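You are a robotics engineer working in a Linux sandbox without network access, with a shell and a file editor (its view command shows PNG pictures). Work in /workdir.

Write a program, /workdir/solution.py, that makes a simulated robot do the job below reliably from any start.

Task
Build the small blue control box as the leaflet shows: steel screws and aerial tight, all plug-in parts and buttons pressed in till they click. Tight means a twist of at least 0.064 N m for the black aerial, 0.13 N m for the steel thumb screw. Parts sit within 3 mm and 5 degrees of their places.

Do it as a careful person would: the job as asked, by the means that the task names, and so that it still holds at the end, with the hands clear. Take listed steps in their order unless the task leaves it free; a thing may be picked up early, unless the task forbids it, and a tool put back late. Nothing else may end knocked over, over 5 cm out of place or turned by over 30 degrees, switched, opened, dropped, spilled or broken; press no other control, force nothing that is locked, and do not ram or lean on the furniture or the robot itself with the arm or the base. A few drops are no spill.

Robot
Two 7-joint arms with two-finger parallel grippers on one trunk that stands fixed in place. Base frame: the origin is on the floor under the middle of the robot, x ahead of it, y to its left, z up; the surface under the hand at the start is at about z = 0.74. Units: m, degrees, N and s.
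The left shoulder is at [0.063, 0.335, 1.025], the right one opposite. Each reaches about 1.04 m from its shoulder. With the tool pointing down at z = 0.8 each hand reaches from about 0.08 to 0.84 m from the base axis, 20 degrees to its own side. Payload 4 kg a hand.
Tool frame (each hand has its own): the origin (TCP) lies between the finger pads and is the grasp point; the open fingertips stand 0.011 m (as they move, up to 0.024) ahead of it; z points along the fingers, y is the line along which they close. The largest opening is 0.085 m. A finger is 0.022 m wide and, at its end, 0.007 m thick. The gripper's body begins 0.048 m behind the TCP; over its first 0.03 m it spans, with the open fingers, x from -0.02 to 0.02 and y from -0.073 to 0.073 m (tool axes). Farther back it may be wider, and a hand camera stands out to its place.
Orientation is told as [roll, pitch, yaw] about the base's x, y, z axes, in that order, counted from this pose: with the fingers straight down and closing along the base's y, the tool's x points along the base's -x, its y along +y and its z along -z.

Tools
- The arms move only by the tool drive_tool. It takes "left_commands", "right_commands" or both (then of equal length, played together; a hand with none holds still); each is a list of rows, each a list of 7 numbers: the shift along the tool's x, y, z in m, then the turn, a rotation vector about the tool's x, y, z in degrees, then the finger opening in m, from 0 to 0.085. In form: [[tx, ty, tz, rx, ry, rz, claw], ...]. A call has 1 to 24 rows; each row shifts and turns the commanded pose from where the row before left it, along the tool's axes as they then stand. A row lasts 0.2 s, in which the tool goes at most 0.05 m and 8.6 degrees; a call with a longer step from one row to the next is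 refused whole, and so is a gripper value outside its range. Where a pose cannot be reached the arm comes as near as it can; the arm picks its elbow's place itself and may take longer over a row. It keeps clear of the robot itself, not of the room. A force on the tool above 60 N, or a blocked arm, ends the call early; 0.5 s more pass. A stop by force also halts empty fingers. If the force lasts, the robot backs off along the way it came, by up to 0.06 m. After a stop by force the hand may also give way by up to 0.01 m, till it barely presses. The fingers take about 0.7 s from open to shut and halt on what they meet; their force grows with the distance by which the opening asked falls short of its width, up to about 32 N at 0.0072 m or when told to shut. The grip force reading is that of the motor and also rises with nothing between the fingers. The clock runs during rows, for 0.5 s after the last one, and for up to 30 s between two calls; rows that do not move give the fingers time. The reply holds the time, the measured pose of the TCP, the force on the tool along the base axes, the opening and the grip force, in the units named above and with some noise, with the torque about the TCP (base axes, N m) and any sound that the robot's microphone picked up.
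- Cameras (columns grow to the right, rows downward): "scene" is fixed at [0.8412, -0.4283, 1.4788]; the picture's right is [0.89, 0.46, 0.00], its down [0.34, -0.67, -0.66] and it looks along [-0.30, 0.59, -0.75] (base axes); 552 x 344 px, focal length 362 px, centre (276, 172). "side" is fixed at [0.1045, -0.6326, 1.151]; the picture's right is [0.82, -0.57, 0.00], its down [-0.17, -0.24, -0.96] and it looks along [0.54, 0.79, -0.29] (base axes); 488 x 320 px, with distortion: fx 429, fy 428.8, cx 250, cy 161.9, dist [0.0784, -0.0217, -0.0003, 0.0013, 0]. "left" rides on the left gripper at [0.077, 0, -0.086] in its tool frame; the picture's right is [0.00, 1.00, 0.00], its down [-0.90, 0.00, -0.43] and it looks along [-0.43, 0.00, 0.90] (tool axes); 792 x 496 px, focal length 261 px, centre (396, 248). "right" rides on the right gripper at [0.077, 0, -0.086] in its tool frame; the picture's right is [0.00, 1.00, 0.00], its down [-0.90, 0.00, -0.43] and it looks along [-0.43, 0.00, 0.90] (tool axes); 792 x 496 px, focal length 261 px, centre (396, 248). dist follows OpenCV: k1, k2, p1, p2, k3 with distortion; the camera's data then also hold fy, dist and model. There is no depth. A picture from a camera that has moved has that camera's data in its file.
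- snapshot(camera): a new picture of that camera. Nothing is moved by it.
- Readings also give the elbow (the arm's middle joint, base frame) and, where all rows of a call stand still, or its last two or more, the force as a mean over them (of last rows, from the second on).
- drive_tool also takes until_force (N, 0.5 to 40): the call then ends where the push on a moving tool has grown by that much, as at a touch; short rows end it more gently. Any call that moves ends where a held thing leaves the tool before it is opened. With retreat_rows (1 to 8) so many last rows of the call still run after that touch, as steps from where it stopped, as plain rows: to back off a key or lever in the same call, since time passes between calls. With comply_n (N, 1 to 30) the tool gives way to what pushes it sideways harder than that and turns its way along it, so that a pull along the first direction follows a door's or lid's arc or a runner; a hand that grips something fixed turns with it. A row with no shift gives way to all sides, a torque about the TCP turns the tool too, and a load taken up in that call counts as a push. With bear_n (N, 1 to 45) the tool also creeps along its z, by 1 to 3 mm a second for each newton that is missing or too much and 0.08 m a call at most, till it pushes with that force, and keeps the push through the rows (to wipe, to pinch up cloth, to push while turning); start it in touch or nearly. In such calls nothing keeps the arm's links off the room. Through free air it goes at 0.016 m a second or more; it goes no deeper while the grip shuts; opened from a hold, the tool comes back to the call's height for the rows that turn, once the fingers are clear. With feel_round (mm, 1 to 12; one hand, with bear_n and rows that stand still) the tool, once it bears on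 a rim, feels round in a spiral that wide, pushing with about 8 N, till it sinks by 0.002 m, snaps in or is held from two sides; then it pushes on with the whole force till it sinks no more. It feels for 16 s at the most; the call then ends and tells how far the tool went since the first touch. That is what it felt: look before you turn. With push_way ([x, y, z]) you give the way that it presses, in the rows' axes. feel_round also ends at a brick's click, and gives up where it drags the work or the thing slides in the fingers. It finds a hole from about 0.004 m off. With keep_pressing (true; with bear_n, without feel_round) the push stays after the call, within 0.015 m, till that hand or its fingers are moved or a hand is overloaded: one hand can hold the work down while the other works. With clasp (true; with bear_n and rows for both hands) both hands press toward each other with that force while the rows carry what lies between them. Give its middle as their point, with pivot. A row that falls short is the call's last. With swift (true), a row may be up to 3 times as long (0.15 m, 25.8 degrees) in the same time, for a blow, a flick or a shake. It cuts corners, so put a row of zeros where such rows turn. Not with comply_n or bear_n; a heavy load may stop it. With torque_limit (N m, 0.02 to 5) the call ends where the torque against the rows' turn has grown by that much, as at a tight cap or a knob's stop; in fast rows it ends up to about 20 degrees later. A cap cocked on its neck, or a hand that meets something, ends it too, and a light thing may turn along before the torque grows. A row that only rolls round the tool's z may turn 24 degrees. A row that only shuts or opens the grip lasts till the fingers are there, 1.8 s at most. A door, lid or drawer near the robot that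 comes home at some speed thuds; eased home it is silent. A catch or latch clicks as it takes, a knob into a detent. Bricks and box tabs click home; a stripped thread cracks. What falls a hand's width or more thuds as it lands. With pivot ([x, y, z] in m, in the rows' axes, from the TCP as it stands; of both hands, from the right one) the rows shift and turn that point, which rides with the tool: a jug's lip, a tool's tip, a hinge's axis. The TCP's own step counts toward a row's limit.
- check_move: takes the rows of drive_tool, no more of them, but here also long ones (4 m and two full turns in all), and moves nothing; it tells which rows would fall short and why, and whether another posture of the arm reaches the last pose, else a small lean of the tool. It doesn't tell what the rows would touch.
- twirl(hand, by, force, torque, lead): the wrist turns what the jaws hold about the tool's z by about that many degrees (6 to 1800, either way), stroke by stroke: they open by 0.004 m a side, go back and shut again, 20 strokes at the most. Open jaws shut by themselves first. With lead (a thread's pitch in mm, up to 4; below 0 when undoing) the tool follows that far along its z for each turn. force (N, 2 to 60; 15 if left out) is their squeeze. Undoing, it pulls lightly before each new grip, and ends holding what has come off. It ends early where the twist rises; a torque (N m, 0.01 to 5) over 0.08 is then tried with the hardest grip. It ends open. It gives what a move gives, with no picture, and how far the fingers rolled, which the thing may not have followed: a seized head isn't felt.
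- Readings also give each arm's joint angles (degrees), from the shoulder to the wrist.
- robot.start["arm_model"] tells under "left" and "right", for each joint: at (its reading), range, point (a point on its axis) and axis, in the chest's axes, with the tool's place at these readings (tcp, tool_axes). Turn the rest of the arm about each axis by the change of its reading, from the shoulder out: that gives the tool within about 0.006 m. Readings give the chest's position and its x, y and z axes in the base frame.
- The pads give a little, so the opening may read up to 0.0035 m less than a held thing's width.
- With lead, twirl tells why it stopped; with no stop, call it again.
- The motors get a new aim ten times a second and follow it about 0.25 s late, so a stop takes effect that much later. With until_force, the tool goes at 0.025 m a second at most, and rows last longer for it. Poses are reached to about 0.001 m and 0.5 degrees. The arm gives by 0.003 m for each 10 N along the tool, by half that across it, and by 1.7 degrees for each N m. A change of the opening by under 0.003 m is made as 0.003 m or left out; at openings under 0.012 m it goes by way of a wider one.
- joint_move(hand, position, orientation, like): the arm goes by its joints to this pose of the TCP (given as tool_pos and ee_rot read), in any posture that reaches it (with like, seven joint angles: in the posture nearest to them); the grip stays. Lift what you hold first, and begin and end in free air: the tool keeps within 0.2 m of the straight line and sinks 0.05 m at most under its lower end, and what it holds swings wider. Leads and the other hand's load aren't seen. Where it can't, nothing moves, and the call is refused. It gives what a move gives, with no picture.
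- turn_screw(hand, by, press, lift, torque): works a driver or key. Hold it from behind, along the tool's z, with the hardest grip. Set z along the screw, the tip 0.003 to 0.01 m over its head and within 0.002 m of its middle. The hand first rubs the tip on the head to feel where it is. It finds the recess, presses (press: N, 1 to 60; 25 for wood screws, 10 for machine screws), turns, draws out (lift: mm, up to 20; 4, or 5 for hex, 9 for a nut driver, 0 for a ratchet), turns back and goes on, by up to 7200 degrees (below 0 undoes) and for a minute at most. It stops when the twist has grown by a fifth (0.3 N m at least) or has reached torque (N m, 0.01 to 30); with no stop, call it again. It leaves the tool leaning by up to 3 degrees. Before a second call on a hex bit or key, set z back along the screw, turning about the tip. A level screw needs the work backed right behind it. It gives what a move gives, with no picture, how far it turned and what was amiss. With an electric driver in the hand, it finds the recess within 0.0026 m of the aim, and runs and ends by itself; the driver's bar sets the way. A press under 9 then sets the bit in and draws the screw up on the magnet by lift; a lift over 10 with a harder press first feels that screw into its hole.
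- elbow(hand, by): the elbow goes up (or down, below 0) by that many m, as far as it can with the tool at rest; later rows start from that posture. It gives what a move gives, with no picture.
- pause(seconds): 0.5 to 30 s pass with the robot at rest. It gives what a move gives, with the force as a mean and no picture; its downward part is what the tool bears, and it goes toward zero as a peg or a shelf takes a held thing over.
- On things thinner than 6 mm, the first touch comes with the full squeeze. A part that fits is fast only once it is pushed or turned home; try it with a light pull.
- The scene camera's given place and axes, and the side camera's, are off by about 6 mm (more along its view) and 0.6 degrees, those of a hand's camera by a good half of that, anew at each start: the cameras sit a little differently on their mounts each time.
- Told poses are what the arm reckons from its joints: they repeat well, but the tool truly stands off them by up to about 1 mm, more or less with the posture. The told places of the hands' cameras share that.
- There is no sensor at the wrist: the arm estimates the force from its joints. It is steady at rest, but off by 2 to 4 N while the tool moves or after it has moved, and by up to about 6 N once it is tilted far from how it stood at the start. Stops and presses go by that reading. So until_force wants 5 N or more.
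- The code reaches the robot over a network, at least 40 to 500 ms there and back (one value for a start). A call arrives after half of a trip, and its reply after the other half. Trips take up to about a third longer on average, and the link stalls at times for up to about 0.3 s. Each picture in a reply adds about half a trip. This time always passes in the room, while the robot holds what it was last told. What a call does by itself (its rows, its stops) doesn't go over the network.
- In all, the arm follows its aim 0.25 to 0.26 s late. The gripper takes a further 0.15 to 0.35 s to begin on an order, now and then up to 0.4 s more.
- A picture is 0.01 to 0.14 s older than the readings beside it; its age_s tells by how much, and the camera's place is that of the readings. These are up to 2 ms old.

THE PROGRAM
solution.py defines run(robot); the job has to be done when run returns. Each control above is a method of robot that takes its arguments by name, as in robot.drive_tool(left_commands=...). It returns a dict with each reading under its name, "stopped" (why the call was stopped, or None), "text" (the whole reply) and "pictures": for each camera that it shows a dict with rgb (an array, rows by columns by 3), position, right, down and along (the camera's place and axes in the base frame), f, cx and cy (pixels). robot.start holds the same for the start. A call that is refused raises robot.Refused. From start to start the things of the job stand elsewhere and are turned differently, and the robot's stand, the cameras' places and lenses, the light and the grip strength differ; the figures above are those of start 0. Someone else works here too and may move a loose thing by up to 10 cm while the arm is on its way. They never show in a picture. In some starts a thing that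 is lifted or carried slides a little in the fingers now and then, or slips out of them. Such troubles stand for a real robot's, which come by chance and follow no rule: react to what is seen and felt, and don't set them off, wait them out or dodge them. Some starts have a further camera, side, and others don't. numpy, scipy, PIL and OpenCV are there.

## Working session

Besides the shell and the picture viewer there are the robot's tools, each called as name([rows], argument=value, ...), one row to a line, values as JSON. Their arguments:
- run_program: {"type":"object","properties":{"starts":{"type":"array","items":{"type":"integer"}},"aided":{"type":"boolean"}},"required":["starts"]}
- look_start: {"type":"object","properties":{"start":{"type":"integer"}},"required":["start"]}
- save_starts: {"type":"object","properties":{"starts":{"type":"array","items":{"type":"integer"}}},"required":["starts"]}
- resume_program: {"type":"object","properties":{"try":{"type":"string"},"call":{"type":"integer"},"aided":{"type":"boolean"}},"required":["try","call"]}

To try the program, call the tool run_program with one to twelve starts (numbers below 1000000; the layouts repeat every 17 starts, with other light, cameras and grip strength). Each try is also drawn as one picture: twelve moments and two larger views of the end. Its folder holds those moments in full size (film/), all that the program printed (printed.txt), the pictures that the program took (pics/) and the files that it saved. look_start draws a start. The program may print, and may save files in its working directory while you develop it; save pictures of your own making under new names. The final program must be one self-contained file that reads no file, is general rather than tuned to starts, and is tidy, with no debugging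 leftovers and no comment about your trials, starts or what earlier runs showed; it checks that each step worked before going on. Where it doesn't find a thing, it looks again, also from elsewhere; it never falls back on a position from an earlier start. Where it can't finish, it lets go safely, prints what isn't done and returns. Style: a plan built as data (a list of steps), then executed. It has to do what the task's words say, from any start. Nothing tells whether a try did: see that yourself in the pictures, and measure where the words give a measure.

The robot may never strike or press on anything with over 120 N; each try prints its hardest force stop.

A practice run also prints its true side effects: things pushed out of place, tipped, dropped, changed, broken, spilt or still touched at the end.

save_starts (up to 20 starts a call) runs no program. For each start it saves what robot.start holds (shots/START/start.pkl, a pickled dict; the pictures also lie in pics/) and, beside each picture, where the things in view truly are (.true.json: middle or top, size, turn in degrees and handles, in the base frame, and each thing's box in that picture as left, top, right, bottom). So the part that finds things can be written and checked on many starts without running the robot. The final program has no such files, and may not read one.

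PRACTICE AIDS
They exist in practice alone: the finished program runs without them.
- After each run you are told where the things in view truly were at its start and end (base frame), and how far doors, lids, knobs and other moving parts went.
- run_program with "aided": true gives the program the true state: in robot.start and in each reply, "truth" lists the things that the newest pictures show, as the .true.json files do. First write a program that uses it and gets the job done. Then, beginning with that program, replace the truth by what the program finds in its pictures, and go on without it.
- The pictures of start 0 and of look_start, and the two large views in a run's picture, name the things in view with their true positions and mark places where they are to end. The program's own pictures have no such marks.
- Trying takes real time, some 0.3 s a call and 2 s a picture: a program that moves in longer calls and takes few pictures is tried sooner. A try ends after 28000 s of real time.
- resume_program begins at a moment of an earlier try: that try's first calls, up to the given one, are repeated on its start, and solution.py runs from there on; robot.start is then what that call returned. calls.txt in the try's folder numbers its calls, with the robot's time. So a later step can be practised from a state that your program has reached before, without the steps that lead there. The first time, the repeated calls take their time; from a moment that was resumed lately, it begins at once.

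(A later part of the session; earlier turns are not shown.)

```bash
cd /workdir && cat src/p_job.py src/z_main.py
```

```text
# ---------------------------------------------------------------- handling

SEEN = 0.35
GLARE = 0.5
WIDE = (9, 6, 4, 2.5, 2, 1.5)
NUDGES = [0 * X, 0 * X, *1.3 * Drum.spokes(0, 1, 6)[[0, 3, 1, 4, 2, 5]]]


class Handler(Bench):
    """Takes things and puts them down, checking each action by sight and touch."""

    def __init__(self, robot):
        super().__init__(robot)
        self.move = None

    def measure(self, thing, view, load=None):
        """Fit the thing to a close view, in which it has to be about where it was taken to be."""
        away = unit((thing.middle - view.eye) * (X + Y))
        guesses = [thing.nudged(np.r_[step * away, 0, 0, 0]) for step in (0, -4, 4)]
        score, body = best_of(guesses, [view], self.standing(thing) + [load] * bool(load), LEVEL, WIDE, GLARE)
        if score < SEEN:
            raise Lost(f'the {thing.name} is not where it was')
        self.note(thing, body.pose)

    def reach_for(self, move):
        """Measure the thing from above and bring the open fingers down round it."""
        arm, thing, hover = move.arm, move.thing, move.hover
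        view = self.look_from(arm, drawn_back(thing.pose @ move.grasp, hover))
        self.measure(thing, view)
        if thing.shape is TILE:
            readings = [likeness(body, [view]) for body in quarter_turns(thing)]
            if readings[0] < max(readings) - 0.03:
                raise Lost('the marker points another way')
        tool = thing.pose @ move.grasp
        arm.set_opening(move.opening)
        arm.drive(drawn_back(tool, hover), rest=1)
        if arm.lower(tool, pace=5, force=8) > 2:
            raise Lost(f'the fingers met something beside the {thing.name}')
        arm.load, self.move = inverse(move.grasp), move

    def take(self, move):
        """Grip the thing, measure it in the fingers while it still rests at a known height, and lift it."""
        arm, thing, width = move.arm, move.thing, move.grip.width
        self.reach_for(move)
        arm.set_opening(0)
        if not arm.grips(width):
            arm.set_opening(max(arm.gap, width) + SPARE)
            raise Lost(f'the fingers did not close on the {thing.name}')
        arm.held, arm.width = thing, width
        view = arm.look()
        gripped = fit(Body(thing.shape, view.hand.pose @ arm.load), [view], self.standing(), LEVEL / 10, (4, 2.5, 2, 1.5))
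        arm.load = inverse(view.hand.pose) @ gripped.pose
        arm.rise(HOVER)

    def regard_load(self, view):
        """Measure how far the held thing has slid down in the fingers."""
        arm = self.move.arm
        pose = view.hand.pose @ arm.load
        guesses = [Body(arm.held.shape, raised(pose, -slide)) for slide in (0, 3, 6, 10)]
        _, load = best_of(guesses, [view], [], np.r_[3 * Z, 0, 0, 0], leniency=GLARE)
        if load.pose[2, 3] < pose[2, 3] - 1.2:
            arm.load = inverse(view.hand.pose) @ load.pose
        return load

    def let_go(self, pose):
        """Leave the thing between the fingers at this pose and draw back."""
        move = self.move
        move.arm.held, move.thing.pose = None, pose
        move.arm.set_opening(move.opening)
        move.arm.drive(drawn_back(move.arm.goal, move.hover), pace=15)

    def put(self, target):
        """Set the held thing down on the table."""
        arm = self.move.arm
        self.regard_load(self.look_from(arm, raised(target @ self.move.grasp, HOVER)))
        tool = target @ inverse(arm.load)
        if (arm.lower(raised(tool, 8), pace=5, force=8) or arm.lower(raised(tool, -1.5), pace=1, force=6)) > 20:
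            raise Lost('the spot on the table is not free')
        self.let_go(target)

    def set_aside(self):
        """Put down what is held: upright if that can be done, else on its side, else where it came from."""
        move = replace(self.move, wrist=self.move.arm.reading('joint angles')[6])
        planner = Planner(self, move.thing)
        way = planner.onto_table([move], UPRIGHT, 25) or cheapest(planner.onto_table([move], pose, 45) for pose in TOPPLED)
        self.put(way.target if way else move.thing.pose)

    def fetch(self, part):
        """Take the part so that it can go to its seat; by way of the table if it has to be turned or handed on."""
        for _ in range(5):
            if part.pose is None:
                raise Lost(f'the {part.name} is not to be seen')
            planner = Planner(self, part)
            move = planner.to_seat(part.pose)
            if move:
                return self.take(move)
            move = (planner.to_table(UPRIGHT, 20, suits=lambda pose: planner.to_seat(pose, plain=True))
                    or cheapest(planner.to_table(stance, 45) for stance in TOPPLED))
            if not move:
                break
            self.take(move)
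            self.put(move.target)
            part.last = move.target
            self.hunt(part)
        raise NoWay(f'no hand can bring the {part.name} to its seat')

    def back_off(self):
        """Lift any hand that is down among the things, and empty it."""
        for arm in self.arms.values():
            arm.rise(max(0, TABLE + 125 - arm.goal[2, 3]))
            if arm.held:
                self.set_aside()


# ---------------------------------------------------------------- building

class Builder(Handler):
    """Fits the parts, and checks each by touch, sound and sight."""

    def regard_host(self, part, view, body):
        """Measure the part's host if the body leaves enough of it in sight. Tells whether it does."""
        host = self.kit[part.seat.host]
        in_sight = view.sees(host.points, [body]).mean() > 0.3
        if in_sight:
            self.measure(host, view, body)
        return in_sight

    def regard(self, part):
        """Measure the held part and its host in one picture. Tells whether both were in sight."""
        view = self.move.arm.look()
        return self.regard_host(part, view, self.regard_load(view))

    def bring(self, part):
        """Hold the part over its seat, with both measured. Returns which way round it goes in."""
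        self.fetch(part)
        arm, tool = self.move.arm, raised(self.move.target @ self.move.grasp, HOVER)
        way = inverse(self.seat_of(part)) @ self.move.target
        for back in (110, 60, 0) if part.shape.size > 80 else (0, 60, 110):
            with suppress(NoWay):
                self.travel(arm, shift(-back * unit(tool[:3, 0] * (X + Y))) @ tool)
                if self.regard(part):
                    break
        self.travel(arm, raised(self.seat_of(part) @ way, HOVER) @ inverse(arm.load))
        return way

    def try_seat(self, part, way, nudge, force):
        """Lower the part into its seat, nudged aside, and press with the force. Tells how high it stays."""
        arm, rim = self.move.arm, part.seat.rim
        arm.drive(raised(self.seat_of(part) @ way, rim + 8) @ inverse(arm.load), pace=8)
        self.regard(part)
        tool = shift(nudge) @ self.seat_of(part) @ way @ inverse(arm.load)
        arm.drive(raised(tool, rim + 4), pace=4, rest=1)
        arm.clicked = False
        arm.lower(raised(tool, -1.5), pace=1, force=6)
        if force and not arm.clicked:
            arm.press(force)
        part.clicked = bool(force) and arm.clicked
        return arm.pose[2, 3] - tool[2, 3]

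    def insert(self, part, force=0):
        """Leave the part in its seat, with a force till it clicks. If it stays high, where it sinks deepest."""
        way, heights = self.bring(part), []
        for nudge in NUDGES:
            heights.append(self.try_seat(part, way, nudge, force))
            entered = heights[-1] < (part.seat.rim + part.seat.meets) / 2
            if part.clicked or entered and not (force and len(heights) < 3):
                break
        else:
            self.try_seat(part, way, NUDGES[np.argmin(heights)], force)
        self.let_go(raised(self.seat_of(part) @ way, 0 if part.clicked else part.seat.meets))

    def sits(self, part, pose, proud=0.0):
        """Whether the pose is that of the part in its seat, or proud of it by no more than so much."""
        if pose is None:
            return False
        offset = inverse(self.nearest_seat(part, pose)) @ pose
        aside = place(offset, part.shape.middle) - part.shape.middle
        return (np.linalg.norm(rotation(offset)[:3 - part.shape.round]) < (8 if proud else 4.5)
                and np.linalg.norm(aside[:2]) < 2.2 and -3 < aside[2] < proud + 1.8)

    def confirm(self, part):
        """Look whether the part sits in its seat; in doubt, from all round."""
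        view = self.look_from(self.move.arm, self.move.arm.goal)
        self.regard_host(part, view, part)
        part.pose = self.nearest_seat(part, part.pose)
        score, body = best_of([part], [view], self.standing(part), np.array([0.5, 0.5, 3, 1, 1, 1]), leniency=GLARE)
        if score < 0.5 or not self.sits(part, body.pose):
            part.last = part.pose
            self.hunt(part)
            if not self.sits(part, part.pose):
                raise Trouble(f'the {part.name} does not sit in its place')
        part.fitted = True

    def push_home(self, part):
        """Press on the part's top with the tips of the shut fingers."""
        move = Planner(self, part).from_above()
        arm = move.arm
        self.measure(part, self.look_from(arm, raised(part.pose @ move.grasp, HOVER)))
        top = place(part.pose, part.shape.high * Z)
        tool = hand_pose(*top[:2], top[2] + fingertip(0), heading(arm.goal @ DOWN))
        arm.set_opening(0)
        arm.clicked = False
        arm.lower(raised(tool, 12), pace=5, force=8)
        arm.lower(raised(tool, -1), pace=1, force=6)
        arm.press(32)
        part.clicked |= arm.clicked
        arm.rise(45)

    def can_work_at(self, pose):
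        """Whether, with the box at this pose, an upright hand can reach each seat and turn freely over the threads."""
        move = pose @ inverse(self.kit['box'].pose)
        for part in self.kit.values():
            if part.seat:
                spot = (move @ self.seat_of(part))[:3, 3]
                tools = [hand_pose(*spot[:2], spot[2] + z, yaw) for z in (30, 120) for yaw in (180, 90)]
                sweep = spot + (105 if part.shape in (SCREW, AERIAL) else 60) * Drum.spokes(1, 1, 16) + 105 * Z
                if self.room.gap_to(sweep).min() < 3 or not any(
                        arm.chain.solve(tools)[1].all() for arm in self.arms.values()):
                    return False
        return True

    # The steps of the plan.

    def set_out(self, box):
        if box.pose is None:
            raise Lost('the box is not to be seen')
        if not self.can_work_at(box.pose):
            move = Planner(self, box).to_table(UPRIGHT, 14, box.middle[:2], lambda pose: self.can_work_at(shift(8 * X) @ pose))
            if not move:
                raise NoWay('the box cannot be brought within reach')
            self.take(move)
            self.put(move.target)
            self.measure(box, self.look_from(move.arm, move.arm.goal))
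        box.fitted = True

    def lay_in(self, part):
        if self.sits(part, part.pose):
            part.fitted = True
        else:
            self.insert(part)
            self.confirm(part)

    def snap_in(self, part, force):
        if not self.sits(part, part.pose, part.seat.meets):
            self.insert(part, force)
        if not part.clicked:
            self.push_home(part)
        if not part.clicked:
            if part.fallen:
                part.pose = turned(part, HALF_TURNS)[1].pose
            raise Trouble(f'the {part.name} does not click')
        part.pose, part.fitted = self.nearest_seat(part, part.pose), True

    def screw_in(self, part, tight, firm):
        if not self.sits(part, part.pose, part.seat.meets):
            self.insert(part)
        self.reach_for(Planner(self, part).from_above(STROKE))
        arm, start, part.pose = self.move.arm, part.pose @ self.move.grasp, self.seat_of(part)
        start[2, 3] = (part.pose @ self.move.grasp)[2, 3] + 1.5

        def stroke(degrees, torque):
            arm.drive(start, pace=3)
            stopped = arm.twirl(degrees, torque)
            self.regard_host(part, arm.look(), part)
            part.pose = self.seat_of(part)
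            start[:2, 3] = part.pose[:2, 3]
            return stopped

        done = any(stroke(STROKE, 0.045) for _ in range(30)) and any(stroke(50, tight) for _ in range(3))
        if done:
            stroke(30, firm)
        self.let_go(part.pose)
        if not done:
            raise Trouble(f'the {part.name} did not come tight')
        self.confirm(part)

    def carry_out(self, action, name, *efforts):
        """Try a step until it works, looking everything over after each failure. Tells whether it did."""
        part = self.kit[name]
        for self.failures in range(8):
            try:
                if self.failures or not self.room:
                    self.back_off()
                    self.survey()
                if self.failures > 1 or self.failures and (part.fallen or part.pose is None):
                    self.hunt(part)
                    self.room.note_clutter(self.views, self.standing())
                action(self, part, *efforts)
                return True
            except Trouble as trouble:
                print(f'{name}: {trouble}')
        return False

    def withdraw(self):
        """Empty the hands and take them clear."""
        for _ in range(3):
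            with suppress(Trouble):
                self.back_off()
                for side, arm in self.arms.items():
                    self.travel(arm, PARKS[side])
                return


# ---------------------------------------------------------------- the job

PLAN = [
    (Builder.set_out, 'box'),
    (Builder.lay_in, 'board'),
    (Builder.snap_in, 'relay', 22),
    (Builder.snap_in, 'card', 16),
    (Builder.snap_in, 'battery', 20),
    (Builder.lay_in, 'lid'),
    (Builder.screw_in, 'first screw', 0.145, 0.19),
    (Builder.screw_in, 'second screw', 0.145, 0.19),
    (Builder.snap_in, 'tile', 18),
    (Builder.snap_in, 'green button', 16),
    (Builder.snap_in, 'white button', 16),
    (Builder.snap_in, 'black button', 16),
    (Builder.snap_in, 'mushroom', 16),
    (Builder.screw_in, 'aerial', 0.085, 0.11),
]


def run(robot):
    builder = Builder(robot)
    for index, step in enumerate(PLAN):
        if not builder.carry_out(*step):
            print('Not done:', ', '.join(step[1] for step in PLAN[index:]))
            break
    builder.withdraw()
```

```bash
cd /workdir && cat src/m_bench.py src/n_plan.py
```

```text
# ---------------------------------------------------------------- knowing the bench and moving over it

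PARKS = {'left': hand_pose(250, 290, 1000, 180), 'right': hand_pose(280, -380, 1000, 180)}
LANE = [(400, 0), (490, 20), (600, 20), (710, 20)]
STATIONS = [(side, hand_pose(x, y, 920, 180, lean))
            for side, y, way in [('left', 310, 1), ('left', 110, -1), ('right', -120, 1)] for x, lean in LANE[::way]]
SIDESTEPS = [(0, 0, 0), (-30, -70, -10), (25, -35, 20)]
HUB = np.array([450.0, 60.0])
ROOMY = 18.0
SURE, LIKELY = 0.28, 0.2


class Bench:
    """Where everything is, how to find it again, and how to move among it."""

    def __init__(self, robot):
        self.arms = {side: Arm(robot, side) for side in ('left', 'right')}
        self.kit = new_kit()
        self.room, self.views, self.surveys, self.failures = None, [], 0, 0

    @property
    def table(self):
        return ~self.room.beyond if self.room else np.ones(GRID.shape[:2], bool)

    def whim(self, count):
        """Factors on the costs of the choices, so that what failed twice is not tried again the same way."""
        return 1 + max(0, self.failures - 1) * np.random.default_rng(self.failures).random(count)

    def standing(self, *but):
        """The things whose place is known and that no hand holds."""
        left_out = [*but, *[arm.held for arm in self.arms.values()]]
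        return [thing for thing in self.kit.values() if thing.pose is not None and thing not in left_out]

    def seat_of(self, part):
        host = self.kit[part.seat.host]
        return (host.pose if host.fitted or not host.seat else self.seat_of(host)) @ shift(part.seat.at)

    def seats_of(self, part):
        return [self.seat_of(part) @ way for way in part.seat.ways]

    def nearest_seat(self, part, pose):
        return min(self.seats_of(part), key=lambda seat: np.linalg.norm(rotation(inverse(seat) @ pose)))

    def cloud(self, *but):
        """Points of all that stands about; a missing thing may still be where it was."""
        missing = [Body(thing.shape, thing.last) for thing in self.kit.values() if thing.pose is None and thing.last is not None]
        return np.vstack([self.room.clutter] + [body.points for body in self.standing(*but) + missing])

    def clearance(self, tool, gap, cloud, load=None):
        """How far the hand at this pose, and a load in it, keep from the room and the cloud; ROOMY at most."""
        least = ROOMY
        for body in [Body(fingers(round(gap)), tool), Body(WRIST, tool)] + ([load] if load else []):
            hull = place(body.pose, body.shape.edge_points)
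            if body is not load and hull[:, 2].min() < TABLE + 1.5:
                return -1.0
            near = cloud[np.all((cloud > hull.min(0) - ROOMY) & (cloud < hull.max(0) + ROOMY), 1)]
            least = min(least, self.room.gap_to(hull).min(), body.gap_to(near).min(initial=ROOMY))
        return least

    def path_is_clear(self, arm, postures):
        legs = [np.linspace(a, b, 2 + int(np.abs(b - a).max() / 2)) for a, b in zip(postures, postures[1:])]
        tools, joints, _ = arm.chain.forward(np.vstack(legs))
        cloud = self.cloud()

        def clearance(tool):
            load = arm.held and Body(arm.held.shape, tool @ arm.load)
            return self.clearance(tool, max(arm.gap, arm.width * bool(arm.held)), cloud, load)

        margin = min(clearance(tools[0]), clearance(tools[-1])) - 2
        leftmost = np.max(joints[:, 3:6, 1] + [65, 45, 45], 1)
        return leftmost.max() < max(self.room.wall, leftmost[0] + 1) and all(clearance(tool) >= margin for tool in tools)

    def travel(self, arm, goal):
        """Bring the hand to the goal along the lowest clear way, with the other arm out of it."""
        for other in self.arms.values():
            if other is not arm and goal is not PARKS[arm.side] and other.goal is not PARKS[other.side]:
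                self.travel(other, PARKS[other.side])
        ways = sorted(product((0, 100, 125, 150, 180, 220), (0, 0.15, 0.4, 0.8)), key=lambda way: way[0] + 300 * way[1])
        for height, pull in ways:
            detours = [shift(pull * (HUB - end[:2, 3]), max(0, TABLE + height - end[2, 3])) for end in (arm.goal, goal)]
            poses = [detour @ end for detour, end in zip(detours, (arm.goal, goal)) if detour[:3, 3].any()] + [goal]
            postures, reached = arm.chain.solve(poses)
            if reached.all() and (not self.room or self.path_is_clear(arm, [arm.reading('joint angles'), *postures])):
                with suppress(NoWay):
                    for pose, posture in zip(poses, postures):
                        arm.swing(pose, posture)
                    return
        raise NoWay(f'the {arm.side} arm has no clear way')

    def look_from(self, arm, station):
        if station is not arm.goal:
            self.travel(arm, station)
        if not arm.held and arm.opening < OPEN:
            arm.set_opening(OPEN)
        return arm.look()

    def views_round(self, spot):
        """Close views of a spot from four sides, or as near to that as the room and the arms allow."""
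        arms = sorted(self.arms.values(), key=lambda arm: np.linalg.norm(arm.chain.shoulder - spot))
        cloud, views = self.cloud(), []
        under = np.vstack([self.shell.points] * self.shell.fitted + [np.r_[spot[:2], TABLE + 35]])
        spot = np.r_[spot[:2], under[np.linalg.norm(under[:, :2] - spot[:2], axis=1) < 30, 2].max() + 10]
        for yaw in (90, 180, 270, 0):
            for inward, arm, tilt, away, more in product((0, 50, 100), arms, (0, 15, 30), (75, 110), (0, 30, -30)):
                outward = turn(unit(np.cross(spot - arm.chain.shoulder, Z)), tilt)
                station = shift(inward * unit(HUB - spot[:2]), 0) @ shift(spot) @ outward @ hand_pose(0, 0, away, yaw + more)
                if self.clearance(station, OPEN, cloud) > 12 and arm.chain.solve([station])[1][0]:
                    with suppress(NoWay):
                        views.append(self.look_from(arm, station))
                        break
        return views

    def stances(self, thing):
        """The ways in which the thing may be standing, and where."""
        ours = self.room.ours if self.room else self.table
        if thing.fitted:
            return [(shift(0, 0, TABLE + (thing.seat.at[2] if thing.seat else 0)), LEVEL, ours)]
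        free = ours & ~footprint([other for other in self.standing(thing) if other.name != 'rest'])
        stances = [(shift(0, 0, TABLE), LEVEL, free)]
        if thing.perch:
            support, height = self.kit[thing.perch[0]], thing.perch[1]
            if support.name == 'rest':
                stances += [(shift(0, 0, TABLE + height), LEVEL, free), (shift(0, 0, TABLE + height / 2), LOOSE, free)]
            elif support.pose is not None:
                stances.append((shift(0, 0, TABLE + height), LEVEL, footprint([support])))
        return stances

    def spot(self, thing, others):
        """Search the survey for the thing standing upright, and note its pose if it is there."""
        score, body = search(thing.shape, self.stances(thing), self.views, others, self.table)
        if score >= (0.28 if thing.shape.size > 80 else 0.45):
            self.note(thing, body.pose)

    def note(self, thing, pose):
        """Note the thing's pose; what has been built moves as one."""
        for other in self.standing(thing) if thing.fitted else ():
            if other.fitted:
                other.pose = pose @ inverse(thing.pose) @ other.pose
        thing.pose = pose

    @property
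    def shell(self):
        """The outermost large part of what has been built."""
        return self.kit['lid' if self.kit['lid'].fitted else 'box']

    def survey(self):
        """Look the table over, each time from other places, and find the room and every thing."""
        aside = shift(SIDESTEPS[self.surveys % len(SIDESTEPS)])
        self.surveys += 1
        self.views = []
        for side, station in STATIONS:
            with suppress(NoWay):
                self.views.append(self.look_from(self.arms[side], aside @ station))
        self.take_stock()

    def take_stock(self):
        loose = [thing for thing in self.kit.values() if not thing.fitted]
        for thing in loose:
            thing.last, thing.pose = thing.last if thing.pose is None else thing.pose, None
        if self.shell.fitted:
            self.spot(self.shell, [])
        for thing in [thing for thing in loose if thing.shape.size > 50]:
            self.spot(thing, self.standing())
        self.room = self.room or Room(self.views, self.standing())
        for thing in [thing for thing in loose if thing.pose is None]:
            self.spot(thing, self.standing())
        self.room.note_clutter(self.views, self.standing())

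    def leads(self, thing, others):
        """Places worth a close look: where the thing was last, then where the survey shows something like it."""
        if thing.last is not None:
            yield Body(thing.shape, thing.last).middle
        planes = {view: view.strange(others) for view in self.views}
        matches = []
        for spot in sightings(thing.shape, planes, self.table, self.table)[:16]:
            views = best_views(Body(thing.shape, shift(spot - thing.shape.middle)), self.views, others)
            if views:
                bodies = [fit(body, views, others, LOOSE)
                          for body in tumble(thing.shape, spot, {view: planes[view] for view in views})]
                matches.append(max([(evidence(body, views, others) - self.room.doubt(body), body.middle)
                                    for body in bodies], key=first))
        yield from [middle for _, middle in sorted(matches, key=first, reverse=True)[:3]]

    def find_near(self, thing, lead):
        """The evidence and body of the best match, in any attitude, in close views round the lead."""
        views = self.views_round(lead)
        if not views:
            return 0.0, None
        if self.shell.fitted and self.shell is not thing and self.shell.gap_to(lead[None]) < 60:
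            self.note(self.shell, fit(self.shell, views, self.standing(self.shell)).pose)
        others = self.standing(thing)
        planes = {view: view.strange(others) for view in views}
        spots = sightings(thing.shape, planes, np.linalg.norm((GRID - lead)[..., :2], axis=-1) < 70, self.table)
        before = Body(thing.shape, shift(lead) if thing.last is None else thing.last)
        guesses = [tumble(thing.shape, spot, planes) for spot in spots[:3]] + [[before]]
        matches = [best_attitude(bodies, views, others, before.pose[:3, 2]) for bodies in guesses]
        return max([(score - self.room.doubt(body), body) for score, body in matches], key=first)

    def hunt(self, thing):
        """Find the thing however it lies."""
        matches = []
        for lead in self.leads(thing, self.standing(thing)):
            matches.append(self.find_near(thing, lead))
            if matches[-1][0] > SURE:
                break
        score, body = max(matches, key=first, default=(0.0, None))
        thing.pose = body.pose if score > LIKELY else None
        if thing.pose is None:
            raise Lost(f'the {thing.name} is not to be seen')


# ---------------------------------------------------------------- choosing grips and places

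HOVER = 60.0
SPARE = 10.0
STEEPEST = 58.0
STROKE = 120
DROP = 5.0


@dataclass
class Move:
    """An arm holds a thing with its tool at the grasp, a pose in the thing's frame, and takes it to the target."""
    arm: Arm
    thing: Thing
    grip: Grip
    grasp: np.ndarray
    wrist: float
    cost: float
    target: np.ndarray = None

    @property
    def opening(self):
        return self.grip.width + SPARE

    @property
    def hover(self):
        """A height from which the fingers are clear of the thing."""
        tips = place(self.thing.pose @ self.grasp, fingertip(self.grip.width) * Z)
        return max(HOVER, self.thing.points[:, 2].max() - tips[2] + 20)

    @property
    def plain(self):
        return self.grasp[2, 2] < -0.999


def cheapest(moves):
    return min(filter(None, moves), key=lambda move: move.cost, default=None)


def workable(tools):
    """Whether the hand comes from above, with its fingers about level with each other."""
    return (angle(tools[..., :3, 2], -Z) < STEEPEST) & (np.abs(tools[..., 2, 1]) < 0.6)


def plain_grasps(thing):
    """Grips, grasps and their costs, along the thing's axes and with the middle of the pads."""
    for rank, grip in enumerate(thing.grips):
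        for way in grip.ways:
            yield grip, shift(grip.centre) @ way @ DOWN @ shift(0, 0, grip.depth - fingertip(grip.width)), 2 * rank


def leaning_grasps(thing, ends):
    """The same at any lean and to either side, with the deepest bite that keeps the tips off the ground at both ends."""
    tips = np.array(list(product(np.arange(-16, 16.1, 1), [0], np.arange(-16, 12.1, 1))))
    floors = [max(TABLE, Body(thing.shape, end).points[:, 2].min() - DROP) for end in ends]
    for (rank, grip), lean in product(enumerate(thing.grips), range(-180, 180, 10)):
        faces = grip.centre + grip.extent * np.array(list(product(np.linspace(-1, 1, 7), repeat=3)))
        for hand in [shift(grip.centre) @ way @ DOWN @ turn(Y, lean) for way in grip.ways]:
            if workable(ends @ hand).all():
                x, _, z = (tips[:, None] - np.unique(place(inverse(hand), faces).round(1) * [1, 0, 1], axis=0)).transpose(2, 0, 1)
                bites = np.minimum(11 - np.abs(x), z).max(1).clip(0.1, 7)
                costs = 16 / bites - 2 + np.hypot(tips[:, 0], tips[:, 2] - grip.depth) / 10
                heights = np.array([place(tool, tips)[:, 2] - 11 * abs(tool[2, 0]) - floor
                                    for tool, floor in zip(ends @ hand, floors)]).T
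                for k in {np.argmin(costs + 99 * (np.any(heights < margins, 1) | (tips[:, 0] * side < 7 * abs(side))))
                          for margins in product((2, 7, 12, 17), repeat=2) for side in (-1, 0, 1)}:
                    if bites[k] > 2.4:
                        yield grip, hand @ shift(tips[k] - fingertip(grip.width) * Z), 2 * rank + costs[k]


def lying(thing, stance):
    """The thing in this stance on the table, its middle over the origin. If it topples it is let go a little higher."""
    body = Body(thing.shape, stance)
    return shift(-body.middle[:2], TABLE + DROP * (stance[2, 2] < 0.5) - body.points[:, 2].min()) @ stance


class Planner:
    """Finds the ways to take hold of a thing and to put it somewhere."""

    def __init__(self, bench, thing):
        self.bench, self.thing = bench, thing
        self.cloud = bench.cloud(thing)
        self.known = {}

    def room_for(self, tool, gap):
        """The hand's clearance on its way down to this pose."""
        key = tool.round(3).tobytes(), gap
            least = ROOMY
            for height, opening in [(0, gap), (15, gap), (35, gap), (HOVER, OPEN)]:
                if least > 0:
                    least = min(least, self.bench.clearance(drawn_back(tool, height), opening, self.cloud))
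            self.known[key] = least

    def rate(self, arm, tools, gaps, wrist):
        """The cost of working at each tool pose, infinite where it cannot be done, and the wrist's angle there."""
        costs, wrists = np.full((2, len(tools)), np.inf)
        tilts = angle(tools[:, :3, 2], -Z)
        chosen = np.flatnonzero(workable(tools))
        if len(chosen):
            postures, reached = arm.chain.solve(np.vstack([tools[chosen], raised(tools[chosen], HOVER + 20)]))
            for k, posture, both in zip(chosen, postures, reached.reshape(2, -1).all(0)):
                room = self.room_for(tools[k], gaps[k]) if both else 0
                if room > 0.6:
                    wrists[k] = posture[6]
                    strain = abs(posture[6] - wrist) / 90 + abs(posture[6]) / 180 + 30 / posture[3]
                    costs[k] = 12 / room + strain + (tilts[k] / 20) ** 2 + 15 * abs(tools[k, 2, 1])
        return costs * self.bench.whim(len(costs)), wrists

    def picks(self, source, target=None):
        """The moves that take hold of the thing at the source, the cheapest first; for a target, leaning ones too."""
        own = Body(self.thing.shape, np.eye(4)).points
        grasps = plain_grasps(self.thing) if target is None else leaning_grasps(self.thing, np.array([source, target]))
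        options = [(grip, grasp, cost) for grip, grasp, cost in grasps
                   if Body(fingers(round(grip.width + SPARE)), grasp).gap_to(own).min() > 1]
        tools = np.reshape([source @ grasp for _, grasp, _ in options], (-1, 4, 4))
        moves = []
        for arm in self.bench.arms.values():
            costs, wrists = self.rate(arm, tools, [grip.width + SPARE for grip, _, _ in options], 0)
            moves += [Move(arm, self.thing, grip, grasp, wrist, cost + extra)
                      for (grip, grasp, cost), extra, wrist in zip(options, costs, wrists) if extra < np.inf]
        return sorted(moves, key=lambda move: move.cost)

    def from_above(self, roll=0):
        """The best way straight down to the thing where it is, with room to roll on clockwise by so much."""
        moves = []
        for move in self.picks(self.thing.pose):
            tools = self.thing.pose @ move.grasp @ np.array(turns(Z, *range(0, roll + 1, 15)))
            moves.append((self.rate(move.arm, tools, [move.opening] * len(tools), 0)[0].max(), move))
        cost, move = min(moves, key=first, default=(np.inf, None))
        if cost < np.inf:
            return move
        raise NoWay(f'no hand can come down on the {self.thing.name}')

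    def best(self, picks, targets):
        """The cheapest of the first few ways from one of the picks to one of the targets, or None."""
        moves = []
        for move in picks:
            costs, _ = self.rate(move.arm, np.array(targets) @ move.grasp, [move.opening] * len(targets), move.wrist)
            if costs.min() < np.inf:
                moves.append(replace(move, cost=move.cost + costs.min(), target=targets[costs.argmin()]))
            if len(moves) == 12:
                break
        return cheapest(moves)

    def to_seat(self, source, plain=False):
        """The move from the source pose straight to the thing's seat, or None."""
        seats = self.bench.seats_of(self.thing)
        move = self.best(self.picks(source), seats)
        if plain or move and move.cost < 14:
            return move
        return self.best(self.picks(source, seats[0]), seats) or move

    def free_poses(self, stance, spare, centre):
        """The bare spots of the table, from the centre outward, each with the poses in which the thing has room there."""
        taken = footprint(self.bench.standing(self.thing)) | ~self.bench.room.ours
        taken[cells_of(self.bench.room.clutter)] = True
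        elbow_room = CELL * ndimage.distance_transform_edt(np.pad(~taken, 1))[1:-1, 1:-1]
        poses = ANY_YAW @ lying(self.thing, stance)
        outlines = np.array([place(pose, self.thing.shape.edge_points) for pose in poses])
        spots = GRID[::3, ::3, :2][elbow_room[::3, ::3] > spare]
        for spot in spots[np.argsort(np.linalg.norm(spots - centre, axis=1))]:
            yield spot, shift(spot, 0) @ poses[on_grid(elbow_room, outlines[..., :2] + spot).min(1) > spare]

    def onto_table(self, picks, stance, spare, centre=HUB, suits=lambda pose: True):
        """A move from one of the picks to a free spot that suits, or None."""
        tried = []
        for spot, poses in self.free_poses(stance, spare, centre) if picks else ():
            targets = list(filter(suits, poses)) if all(np.linalg.norm(spot - other) > 50 for other in tried) else []
            if targets:
                move = self.best(picks, targets)
                if move or len(tried) == 6:
                    return move
                tried.append(spot)
        return None

    def to_table(self, stance, *where, **options):
        """A move that takes the thing from where it is to a free spot, or None."""
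        source = self.thing.pose
        return (self.onto_table(self.picks(source), stance, *where, **options)
                or self.onto_table(self.picks(source, lying(self.thing, stance)), stance, *where, **options))
```

```bash
cd /workdir && cat src/a_base.py src/k_kin.py src/l_arm.py src/f_room.py src/c_hand.py
```

```text
"""Build the blue control box as its leaflet shows.

Lengths are millimetres and angles degrees; poses are 4 x 4 matrices in the base frame.
Things are found and measured by matching small solid models to the hand cameras' pictures.
"""
from contextlib import suppress
from dataclasses import dataclass, replace
from functools import lru_cache
from itertools import product
from operator import itemgetter

import cv2
import numpy as np
from scipy import ndimage
from scipy.spatial.transform import Rotation


class Trouble(Exception):
    """An action did not come out as it should."""


class Lost(Trouble):
    """A thing is no longer where it was taken to be."""


class NoWay(Trouble):
    """An arm cannot get to where it is needed."""


# ---------------------------------------------------------------- poses

TABLE = 740.0
X, Y, Z = np.eye(3)
DOWN = np.diag([-1.0, 1.0, -1.0, 1.0])


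def shift(*offset):
    pose = np.eye(4)
    pose[:3, 3] = np.hstack(offset)
    return pose


def turn(axis, degrees=1.0):
    pose = np.eye(4)
    pose[:3, :3] = cv2.Rodrigues(np.radians(np.multiply(axis, float(degrees))))[0]
    return pose


def twist(six):
    """The pose made by three shifts and a rotation vector."""
    return shift(six[:3]) @ turn(six[3:])


def raised(pose, height):
    return shift(0, 0, height) @ pose


def drawn_back(tool, length):
    """The tool moved upward, but not along the line on which its fingers close."""
    return shift(length * unit(Z - tool[2, 1] * tool[:3, 1])) @ tool


def inverse(pose):
    return np.linalg.inv(pose)


def place(pose, points):
    return points @ pose[:3, :3].T + pose[:3, 3]


def unit(vectors):
    return vectors / (np.linalg.norm(vectors, axis=-1, keepdims=True) + 1e-9)


def angle(a, b):
    return np.degrees(np.arccos(np.clip(unit(a) @ unit(b), -1, 1)))


def rotation(pose):
    return Rotation.from_matrix(pose[:3, :3]).as_rotvec(degrees=True)


def heading(pose):
    return np.degrees(np.arctan2(pose[1, 0], pose[0, 0]))


def distance(a, b):
    return np.linalg.norm(a[:3, 3] - b[:3, 3])


def hand_pose(x, y, z, yaw, lean=0.0):
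    """Fingers down at this yaw, leaning about the line along which they close."""
    return shift(x, y, z) @ turn(Z, yaw) @ DOWN @ turn(Y, lean)


# ---------------------------------------------------------------- arms

class Chain:
    """Kinematics of one arm, for many postures at a time."""

    def __init__(self, start, side):
        model = start['arm_model'][side]
        chest = shift(1000 * np.array(start['chest position']))
        chest[:3, :3] = np.transpose(start['chest axes'])
        tool = shift(1000 * np.array(model['tcp']))
        tool[:3, :3] = Rotation.from_matrix(np.transpose(model['tool_axes'])).as_matrix()
        self.tool = chest @ tool
        self.zero = np.array(model['at'])
        self.limits = np.array(model['range'])
        self.points = place(chest, 1000 * np.array(model['point']))
        self.axes = unit(np.array(model['axis'])) @ chest[:3, :3].T
        self.shoulder = self.points[1]
        self.hand_length = np.linalg.norm(self.tool[:3, 3] - self.points[5])
        self.reach = np.linalg.norm(np.diff(self.points[[1, 3, 5]], axis=0), axis=1).sum()

    def forward(self, postures):
        """Tool poses, joint places and joint axes."""
        frame = np.tile(np.eye(4), (len(postures), 1, 1))
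        points, axes = [], []
        for change, point, axis in zip(np.radians(postures - self.zero).T, self.points, self.axes):
            points.append(frame[:, :3, :3] @ point + frame[:, :3, 3])
            axes.append(frame[:, :3, :3] @ axis)
            cross = np.cross(np.eye(3), axis)
            spin = np.sin(change)[:, None, None] * cross + (1 - np.cos(change))[:, None, None] * (cross @ cross)
            step = np.tile(np.eye(4), (len(postures), 1, 1))
            step[:, :3, :3] += spin
            step[:, :3, 3] = -spin @ point
            frame = frame @ step
        return frame @ self.tool, np.stack(points, 1), np.stack(axes, 1)

    def solve(self, poses, swivel=0.0):
        """Elbow-up postures for the poses, and which of them keep well within the joints' ranges."""
        poses = np.asarray(poses)
        wrist = poses[:, :3, 3] - self.hand_length * poses[:, :3, 2] - self.shoulder
        q = np.tile([0.0, 45.0, swivel, 70.0, 0.0, 65.0, 0.0], (len(poses), 1))
        q[:, 0] = np.degrees(np.arctan2(wrist[:, 1], wrist[:, 0])) * self.axes[0, 2]
        now, _, axes = self.forward(q)
        q[:, 6] = np.degrees(np.arctan2(np.sum(np.cross(now[:, :3, 0], poses[:, :3, 0]) * axes[:, 6], 1),
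                                        np.sum(now[:, :3, 0] * poses[:, :3, 0], 1)))
        free = [0, 1, 3, 4, 5, 6]
        for _ in range(16):
            now, points, axes = self.forward(q)
            spin = Rotation.from_matrix(poses[:, :3, :3] @ now[:, :3, :3].transpose(0, 2, 1)).as_rotvec()
            error = np.hstack([(poses - now)[:, :3, 3] / 1000, spin])
            solved = np.abs(error).max(1) < 3e-4
            if solved.all():
                break
            rates = np.concatenate([np.cross(axes, now[:, None, :3, 3] - points) / 1000, axes], 2)[:, free]
            step = np.linalg.solve(rates @ rates.transpose(0, 2, 1) + 1e-5 * np.eye(6), rates @ error[..., None])
            step = np.degrees(step[..., 0])
            q[:, free] += step * np.minimum(1, 20 / (np.abs(step).max(1, keepdims=True) + 1e-9))
            q[:, 3] = np.maximum(q[:, 3], self.limits[3, 0])
        q[:, 6] = (q[:, 6] + 180) % 360 - 180
        margin = np.array([5, 5, 5, 14, 5, 5, 7])
        return q, solved & np.all((q > self.limits[:, 0] + margin) & (q < self.limits[:, 1] - margin), 1)



class Arm:
    """One arm with its hand and camera. It keeps track of the pose it was sent to and of what it holds."""

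    def __init__(self, robot, side):
        self.robot, self.side, self.reply = robot, side, robot.start
        self.chain = Chain(robot.start, side)
        self.mount = calibrate(robot.start['pictures'][side])
        self.goal, self.opening = self.pose, OPEN
        self.held, self.load, self.width, self.clicked = None, None, 0.0, False

    def reading(self, name):
        return np.array(self.reply[f'{self.side}_{name}'])

    @property
    def pose(self):
        pose = shift(1000 * self.reading('tool_pos'))
        pose[:3, :3] = Rotation.from_euler('xyz', self.reading('ee_rot'), degrees=True).as_matrix()
        return pose @ DOWN

    @property
    def gap(self):
        return 1000 * self.reading('finger_gap')

    def call(self, control, **arguments):
        try:
            self.reply = getattr(self.robot, control)(**arguments)
        except self.robot.Refused as refusal:
            raise NoWay(f'the {self.side} arm refused a move: {refusal}') from None
        if self.reply['stopped'] or 'out of reach' in self.reply['text']:
            self.goal = self.pose
        text = self.reply['text']
        self.clicked |= any(line.startswith('heard') and ('snap' in line or 'click' in line) for line in text.splitlines())
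        if self.held and (not self.grips(self.width) or 'left the tool' in text):
            self.take_loss()
        return text

    def grips(self, width):
        return width - min(4, width / 2) < self.gap < width + 2.5

    def take_loss(self):
        """The load has slid. It is gone, unless the fingers have caught it by a thinner part."""
        thing, self.held = self.held, None
        self.call('pause', seconds=1.5)
        if self.gap > 1.5:
            self.held, self.width = thing, float(self.gap)
            raise Trouble(f'the {thing.name} slid far in the fingers')
        body = Body(thing.shape, self.pose @ self.load)
        thing.pose, thing.last, thing.fallen = None, raised(body.pose, TABLE - body.points[:, 2].min()), True
        raise Lost(f'the {thing.name} slipped out of the fingers')

    def rows(self, rows, **options):
        commands = [[*map(float, row), self.opening / 1000] for row in rows]
        return self.call('drive_tool', **{self.side + '_commands': commands}, **options)

    def drive(self, goal, pace=30.0, rest=0, **options):
        """Go straight to the goal, so many millimetres a row, and stand for some rows. Tells whether it got there."""
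        change = inverse(self.goal) @ goal
        spin = rotation(change)
        count = int(np.clip(np.ceil(max(distance(self.goal, goal) / pace, np.linalg.norm(spin) / 6)), 1, 24 - rest))
        rows = [np.r_[change[:3, 3] @ turn(spin, k / count)[:3, :3] / 1000, spin] / count for k in range(count)]
        self.goal = goal
        self.rows(rows + [np.zeros(6)] * rest, **options)
        return self.goal is goal

    def rise(self, height):
        self.drive(raised(self.goal, height), pace=15)

    def lower(self, goal, pace, force):
        """Go down to the goal or to a touch that is felt twice. Tells the height that is left."""
        left = np.inf
        while not self.drive(goal, pace, until_force=force):
            before, left = left, self.pose[2, 3] - goal[2, 3]
            if before - left < 1.5:
                return left
        return 0.0

    def swing(self, goal, posture):
        """Go to the goal by the joints."""
        orientation = Rotation.from_matrix((goal @ DOWN)[:3, :3]).as_euler('xyz', degrees=True)
        self.goal = goal
        try:
            self.call('joint_move', hand=self.side, position=(goal[:3, 3] / 1000).tolist(),
                      orientation=orientation.tolist(), like=posture.tolist())
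        finally:
            if distance(self.pose, goal) > 10:
                self.goal = self.pose
        if self.goal is not goal:
            raise Trouble(f'the {self.side} arm was stopped on its way')

    def set_opening(self, opening):
        self.opening = min(opening, OPEN)
        self.rows([np.zeros(6)])

    def press(self, force, **options):
        """Bear down with this force."""
        self.rows([np.zeros(6)] * 5, bear_n=force, push_way=(-Z @ self.goal[:3, :3]).tolist(), **options)
        self.goal = self.pose

    def twirl(self, degrees, torque):
        """Turn what is between the fingers clockwise. Tells whether the twist rose to the torque."""
        text = self.call('twirl', hand=self.side, by=degrees, force=15, torque=torque, lead=0.3)
        self.goal, self.opening = self.pose, float(self.gap)
        if self.gap < 5:
            raise Lost('there is nothing between the fingers to turn')
        return 'rose to the torque' in text

    def look(self):
        self.call('pause', seconds=0.5)
        picture = self.robot.snapshot(camera=self.side)['pictures'][self.side]
        tool = shift(self.pose[:3, 3])
        axes = Rotation.from_matrix(np.transpose([picture['right'], picture['down'], picture['along']]))
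        tool[:3, :3] = axes.as_matrix() @ MOUNT[:3, :3].T
        gap = self.width if self.held else self.gap
        return View(picture, tool @ self.mount, Body(fingers(round(float(gap))), tool))


class Room:
    """What stays where it is: the wall on the left, the leaflets that lean back, other kit beyond the tape."""

    WALL_BEHIND_MAT = 45
    OVER_TAPE = 50
    LEAFLET_SLOPE = np.tan(np.radians(30))
    FLOOR = colour_flags(['mat', 'yellow']).sum()

    def __init__(self, views, bodies):
        self.mat = np.any([view.open_to(GRID) & view.shows(GRID, self.FLOOR) for view in views], 0)
        patches, _ = ndimage.label(ndimage.grey_opening(self.mat, size=3))
        table = (patches == np.bincount(patches[patches > 0]).argmax()) | footprint(bodies)
        self.beyond = ndimage.grey_opening(~table, size=21)
        edge = np.median([row[inside, 1].max() for row, inside in zip(GRID, ~self.beyond) if inside.any()])
        self.wall = edge + self.WALL_BEHIND_MAT
        leaflets = self.beyond & (GRID[..., 0] > 700) & (GRID[..., 1] < edge - 10)
        self.to_leaflet = CELL * ndimage.distance_transform_edt(~leaflets)
        tape = np.any([view.open_to(GRID) & view.shows(GRID, colour_flags('yellow')) for view in views], 0).sum(0)
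        border = GRID[0, tape.argmax(), 1] - self.OVER_TAPE if CELL * tape.max() > 120 else -np.inf
        self.ours = ~self.beyond & (GRID[..., 1] > border)
        self.clutter = np.zeros((0, 3))

    def note_clutter(self, views, bodies):
        """Keep the points over the table where every view shows something other than the mat or the bodies."""
        voxels = GRID + np.arange(0, 80, 6)[:, None, None, None] * Z
        seen, empty = np.zeros((2, *voxels.shape[:3]), bool)
        for view in views:
            known = (view.classes & self.FLOOR > 0).astype(np.uint8)
            for body in bodies:
                cv2.fillConvexPoly(known, cv2.convexHull(view.project(body.points).astype(np.int32)), 1)
            known = cv2.dilate(known, np.ones((5, 5), np.uint8))
            in_sight = view.open_to(voxels)
            seen |= in_sight
            empty |= in_sight & ((view.look_up(known, voxels) > 0) | on_grid(self.beyond, view.ground(voxels)))
        self.clutter = voxels[ndimage.binary_opening(seen & ~empty, np.ones((1, 2, 2)))]

    def doubt(self, body):
        """What speaks against a match that lies beyond the tape, or in a leaflet, where it would be a drawing."""
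        return 0.5 if self.gap_to(body.middle[None]) < -2 else 0.1 * ~on_grid(self.ours, body.middle)

    def gap_to(self, points):
        feet = points - (points[:, 2:] - TABLE) * self.LEAFLET_SLOPE * X
        return np.minimum(self.wall - points[:, 1], 0.85 * on_grid(self.to_leaflet, feet) - 6)
OPEN = 85.0
WRIST = Shape(14, Drum(0, 0, -350, -130, 47, 'any'), Drum(0, 0, -130, -76, 40, 'any'),
              Brick(65, 0, -115, -72, 70, 50, 'any'), Brick(10, 0, -200, -115, 140, 90, 'any'))


def fingertip(gap):
    """How far the fingertips stand ahead of the grasp point."""
    return np.sqrt(57.15 ** 2 - (gap / 2 - 5.5) ** 2) - 33.04


@lru_cache(maxsize=None)
def fingers(gap):
    tip, pad, knuckle = fingertip(gap), gap / 2, 63 + 11 * np.sqrt(gap / OPEN)
    flare = np.interp([0.12, 0.5], [0, 1], [pad + 32, knuckle])
    links = [(tip, tip - 18, pad, pad + 7, 22), (tip - 18, tip - 39, pad, pad + 13.5, 22),
             (tip - 39, -48, min(pad, 26), pad + 15, 40), (tip - 44, tip - 56, pad, flare[0], 26),
             (tip - 56, tip - 72, pad, flare[1], 26), (tip - 72, -97, 30, knuckle, 26)]
    pieces = [Brick(0, side * (inner + outer) / 2, back, front, breadth, outer - inner, 'any')
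              for side in (-1, 1) for front, back, inner, outer, breadth in links]
    return Shape(7, *pieces, Brick(0, 0, -78, -48, 40, 90, 'any'))


@dataclass(eq=False)
class Body:
    """A shape somewhere in the room."""
    shape: Shape
    pose: np.ndarray = None

    @property
    def middle(self):
        return place(self.pose, self.shape.middle)

    @property
    def points(self):
        return place(self.pose, np.vstack([self.shape.edge_points, self.shape.skin]))

    def nudged(self, step):
        """The body after a twist about its middle."""
        return Body(self.shape, shift(self.middle) @ twist(step) @ shift(-self.middle) @ self.pose)

    def gap_to(self, points):
        return self.shape.gap_to(place(inverse(self.pose), points))

    def hides(self, points, eye):
        back = inverse(self.pose)
        return self.shape.hides(place(back, points), place(back, eye), skin=-1.0)
```

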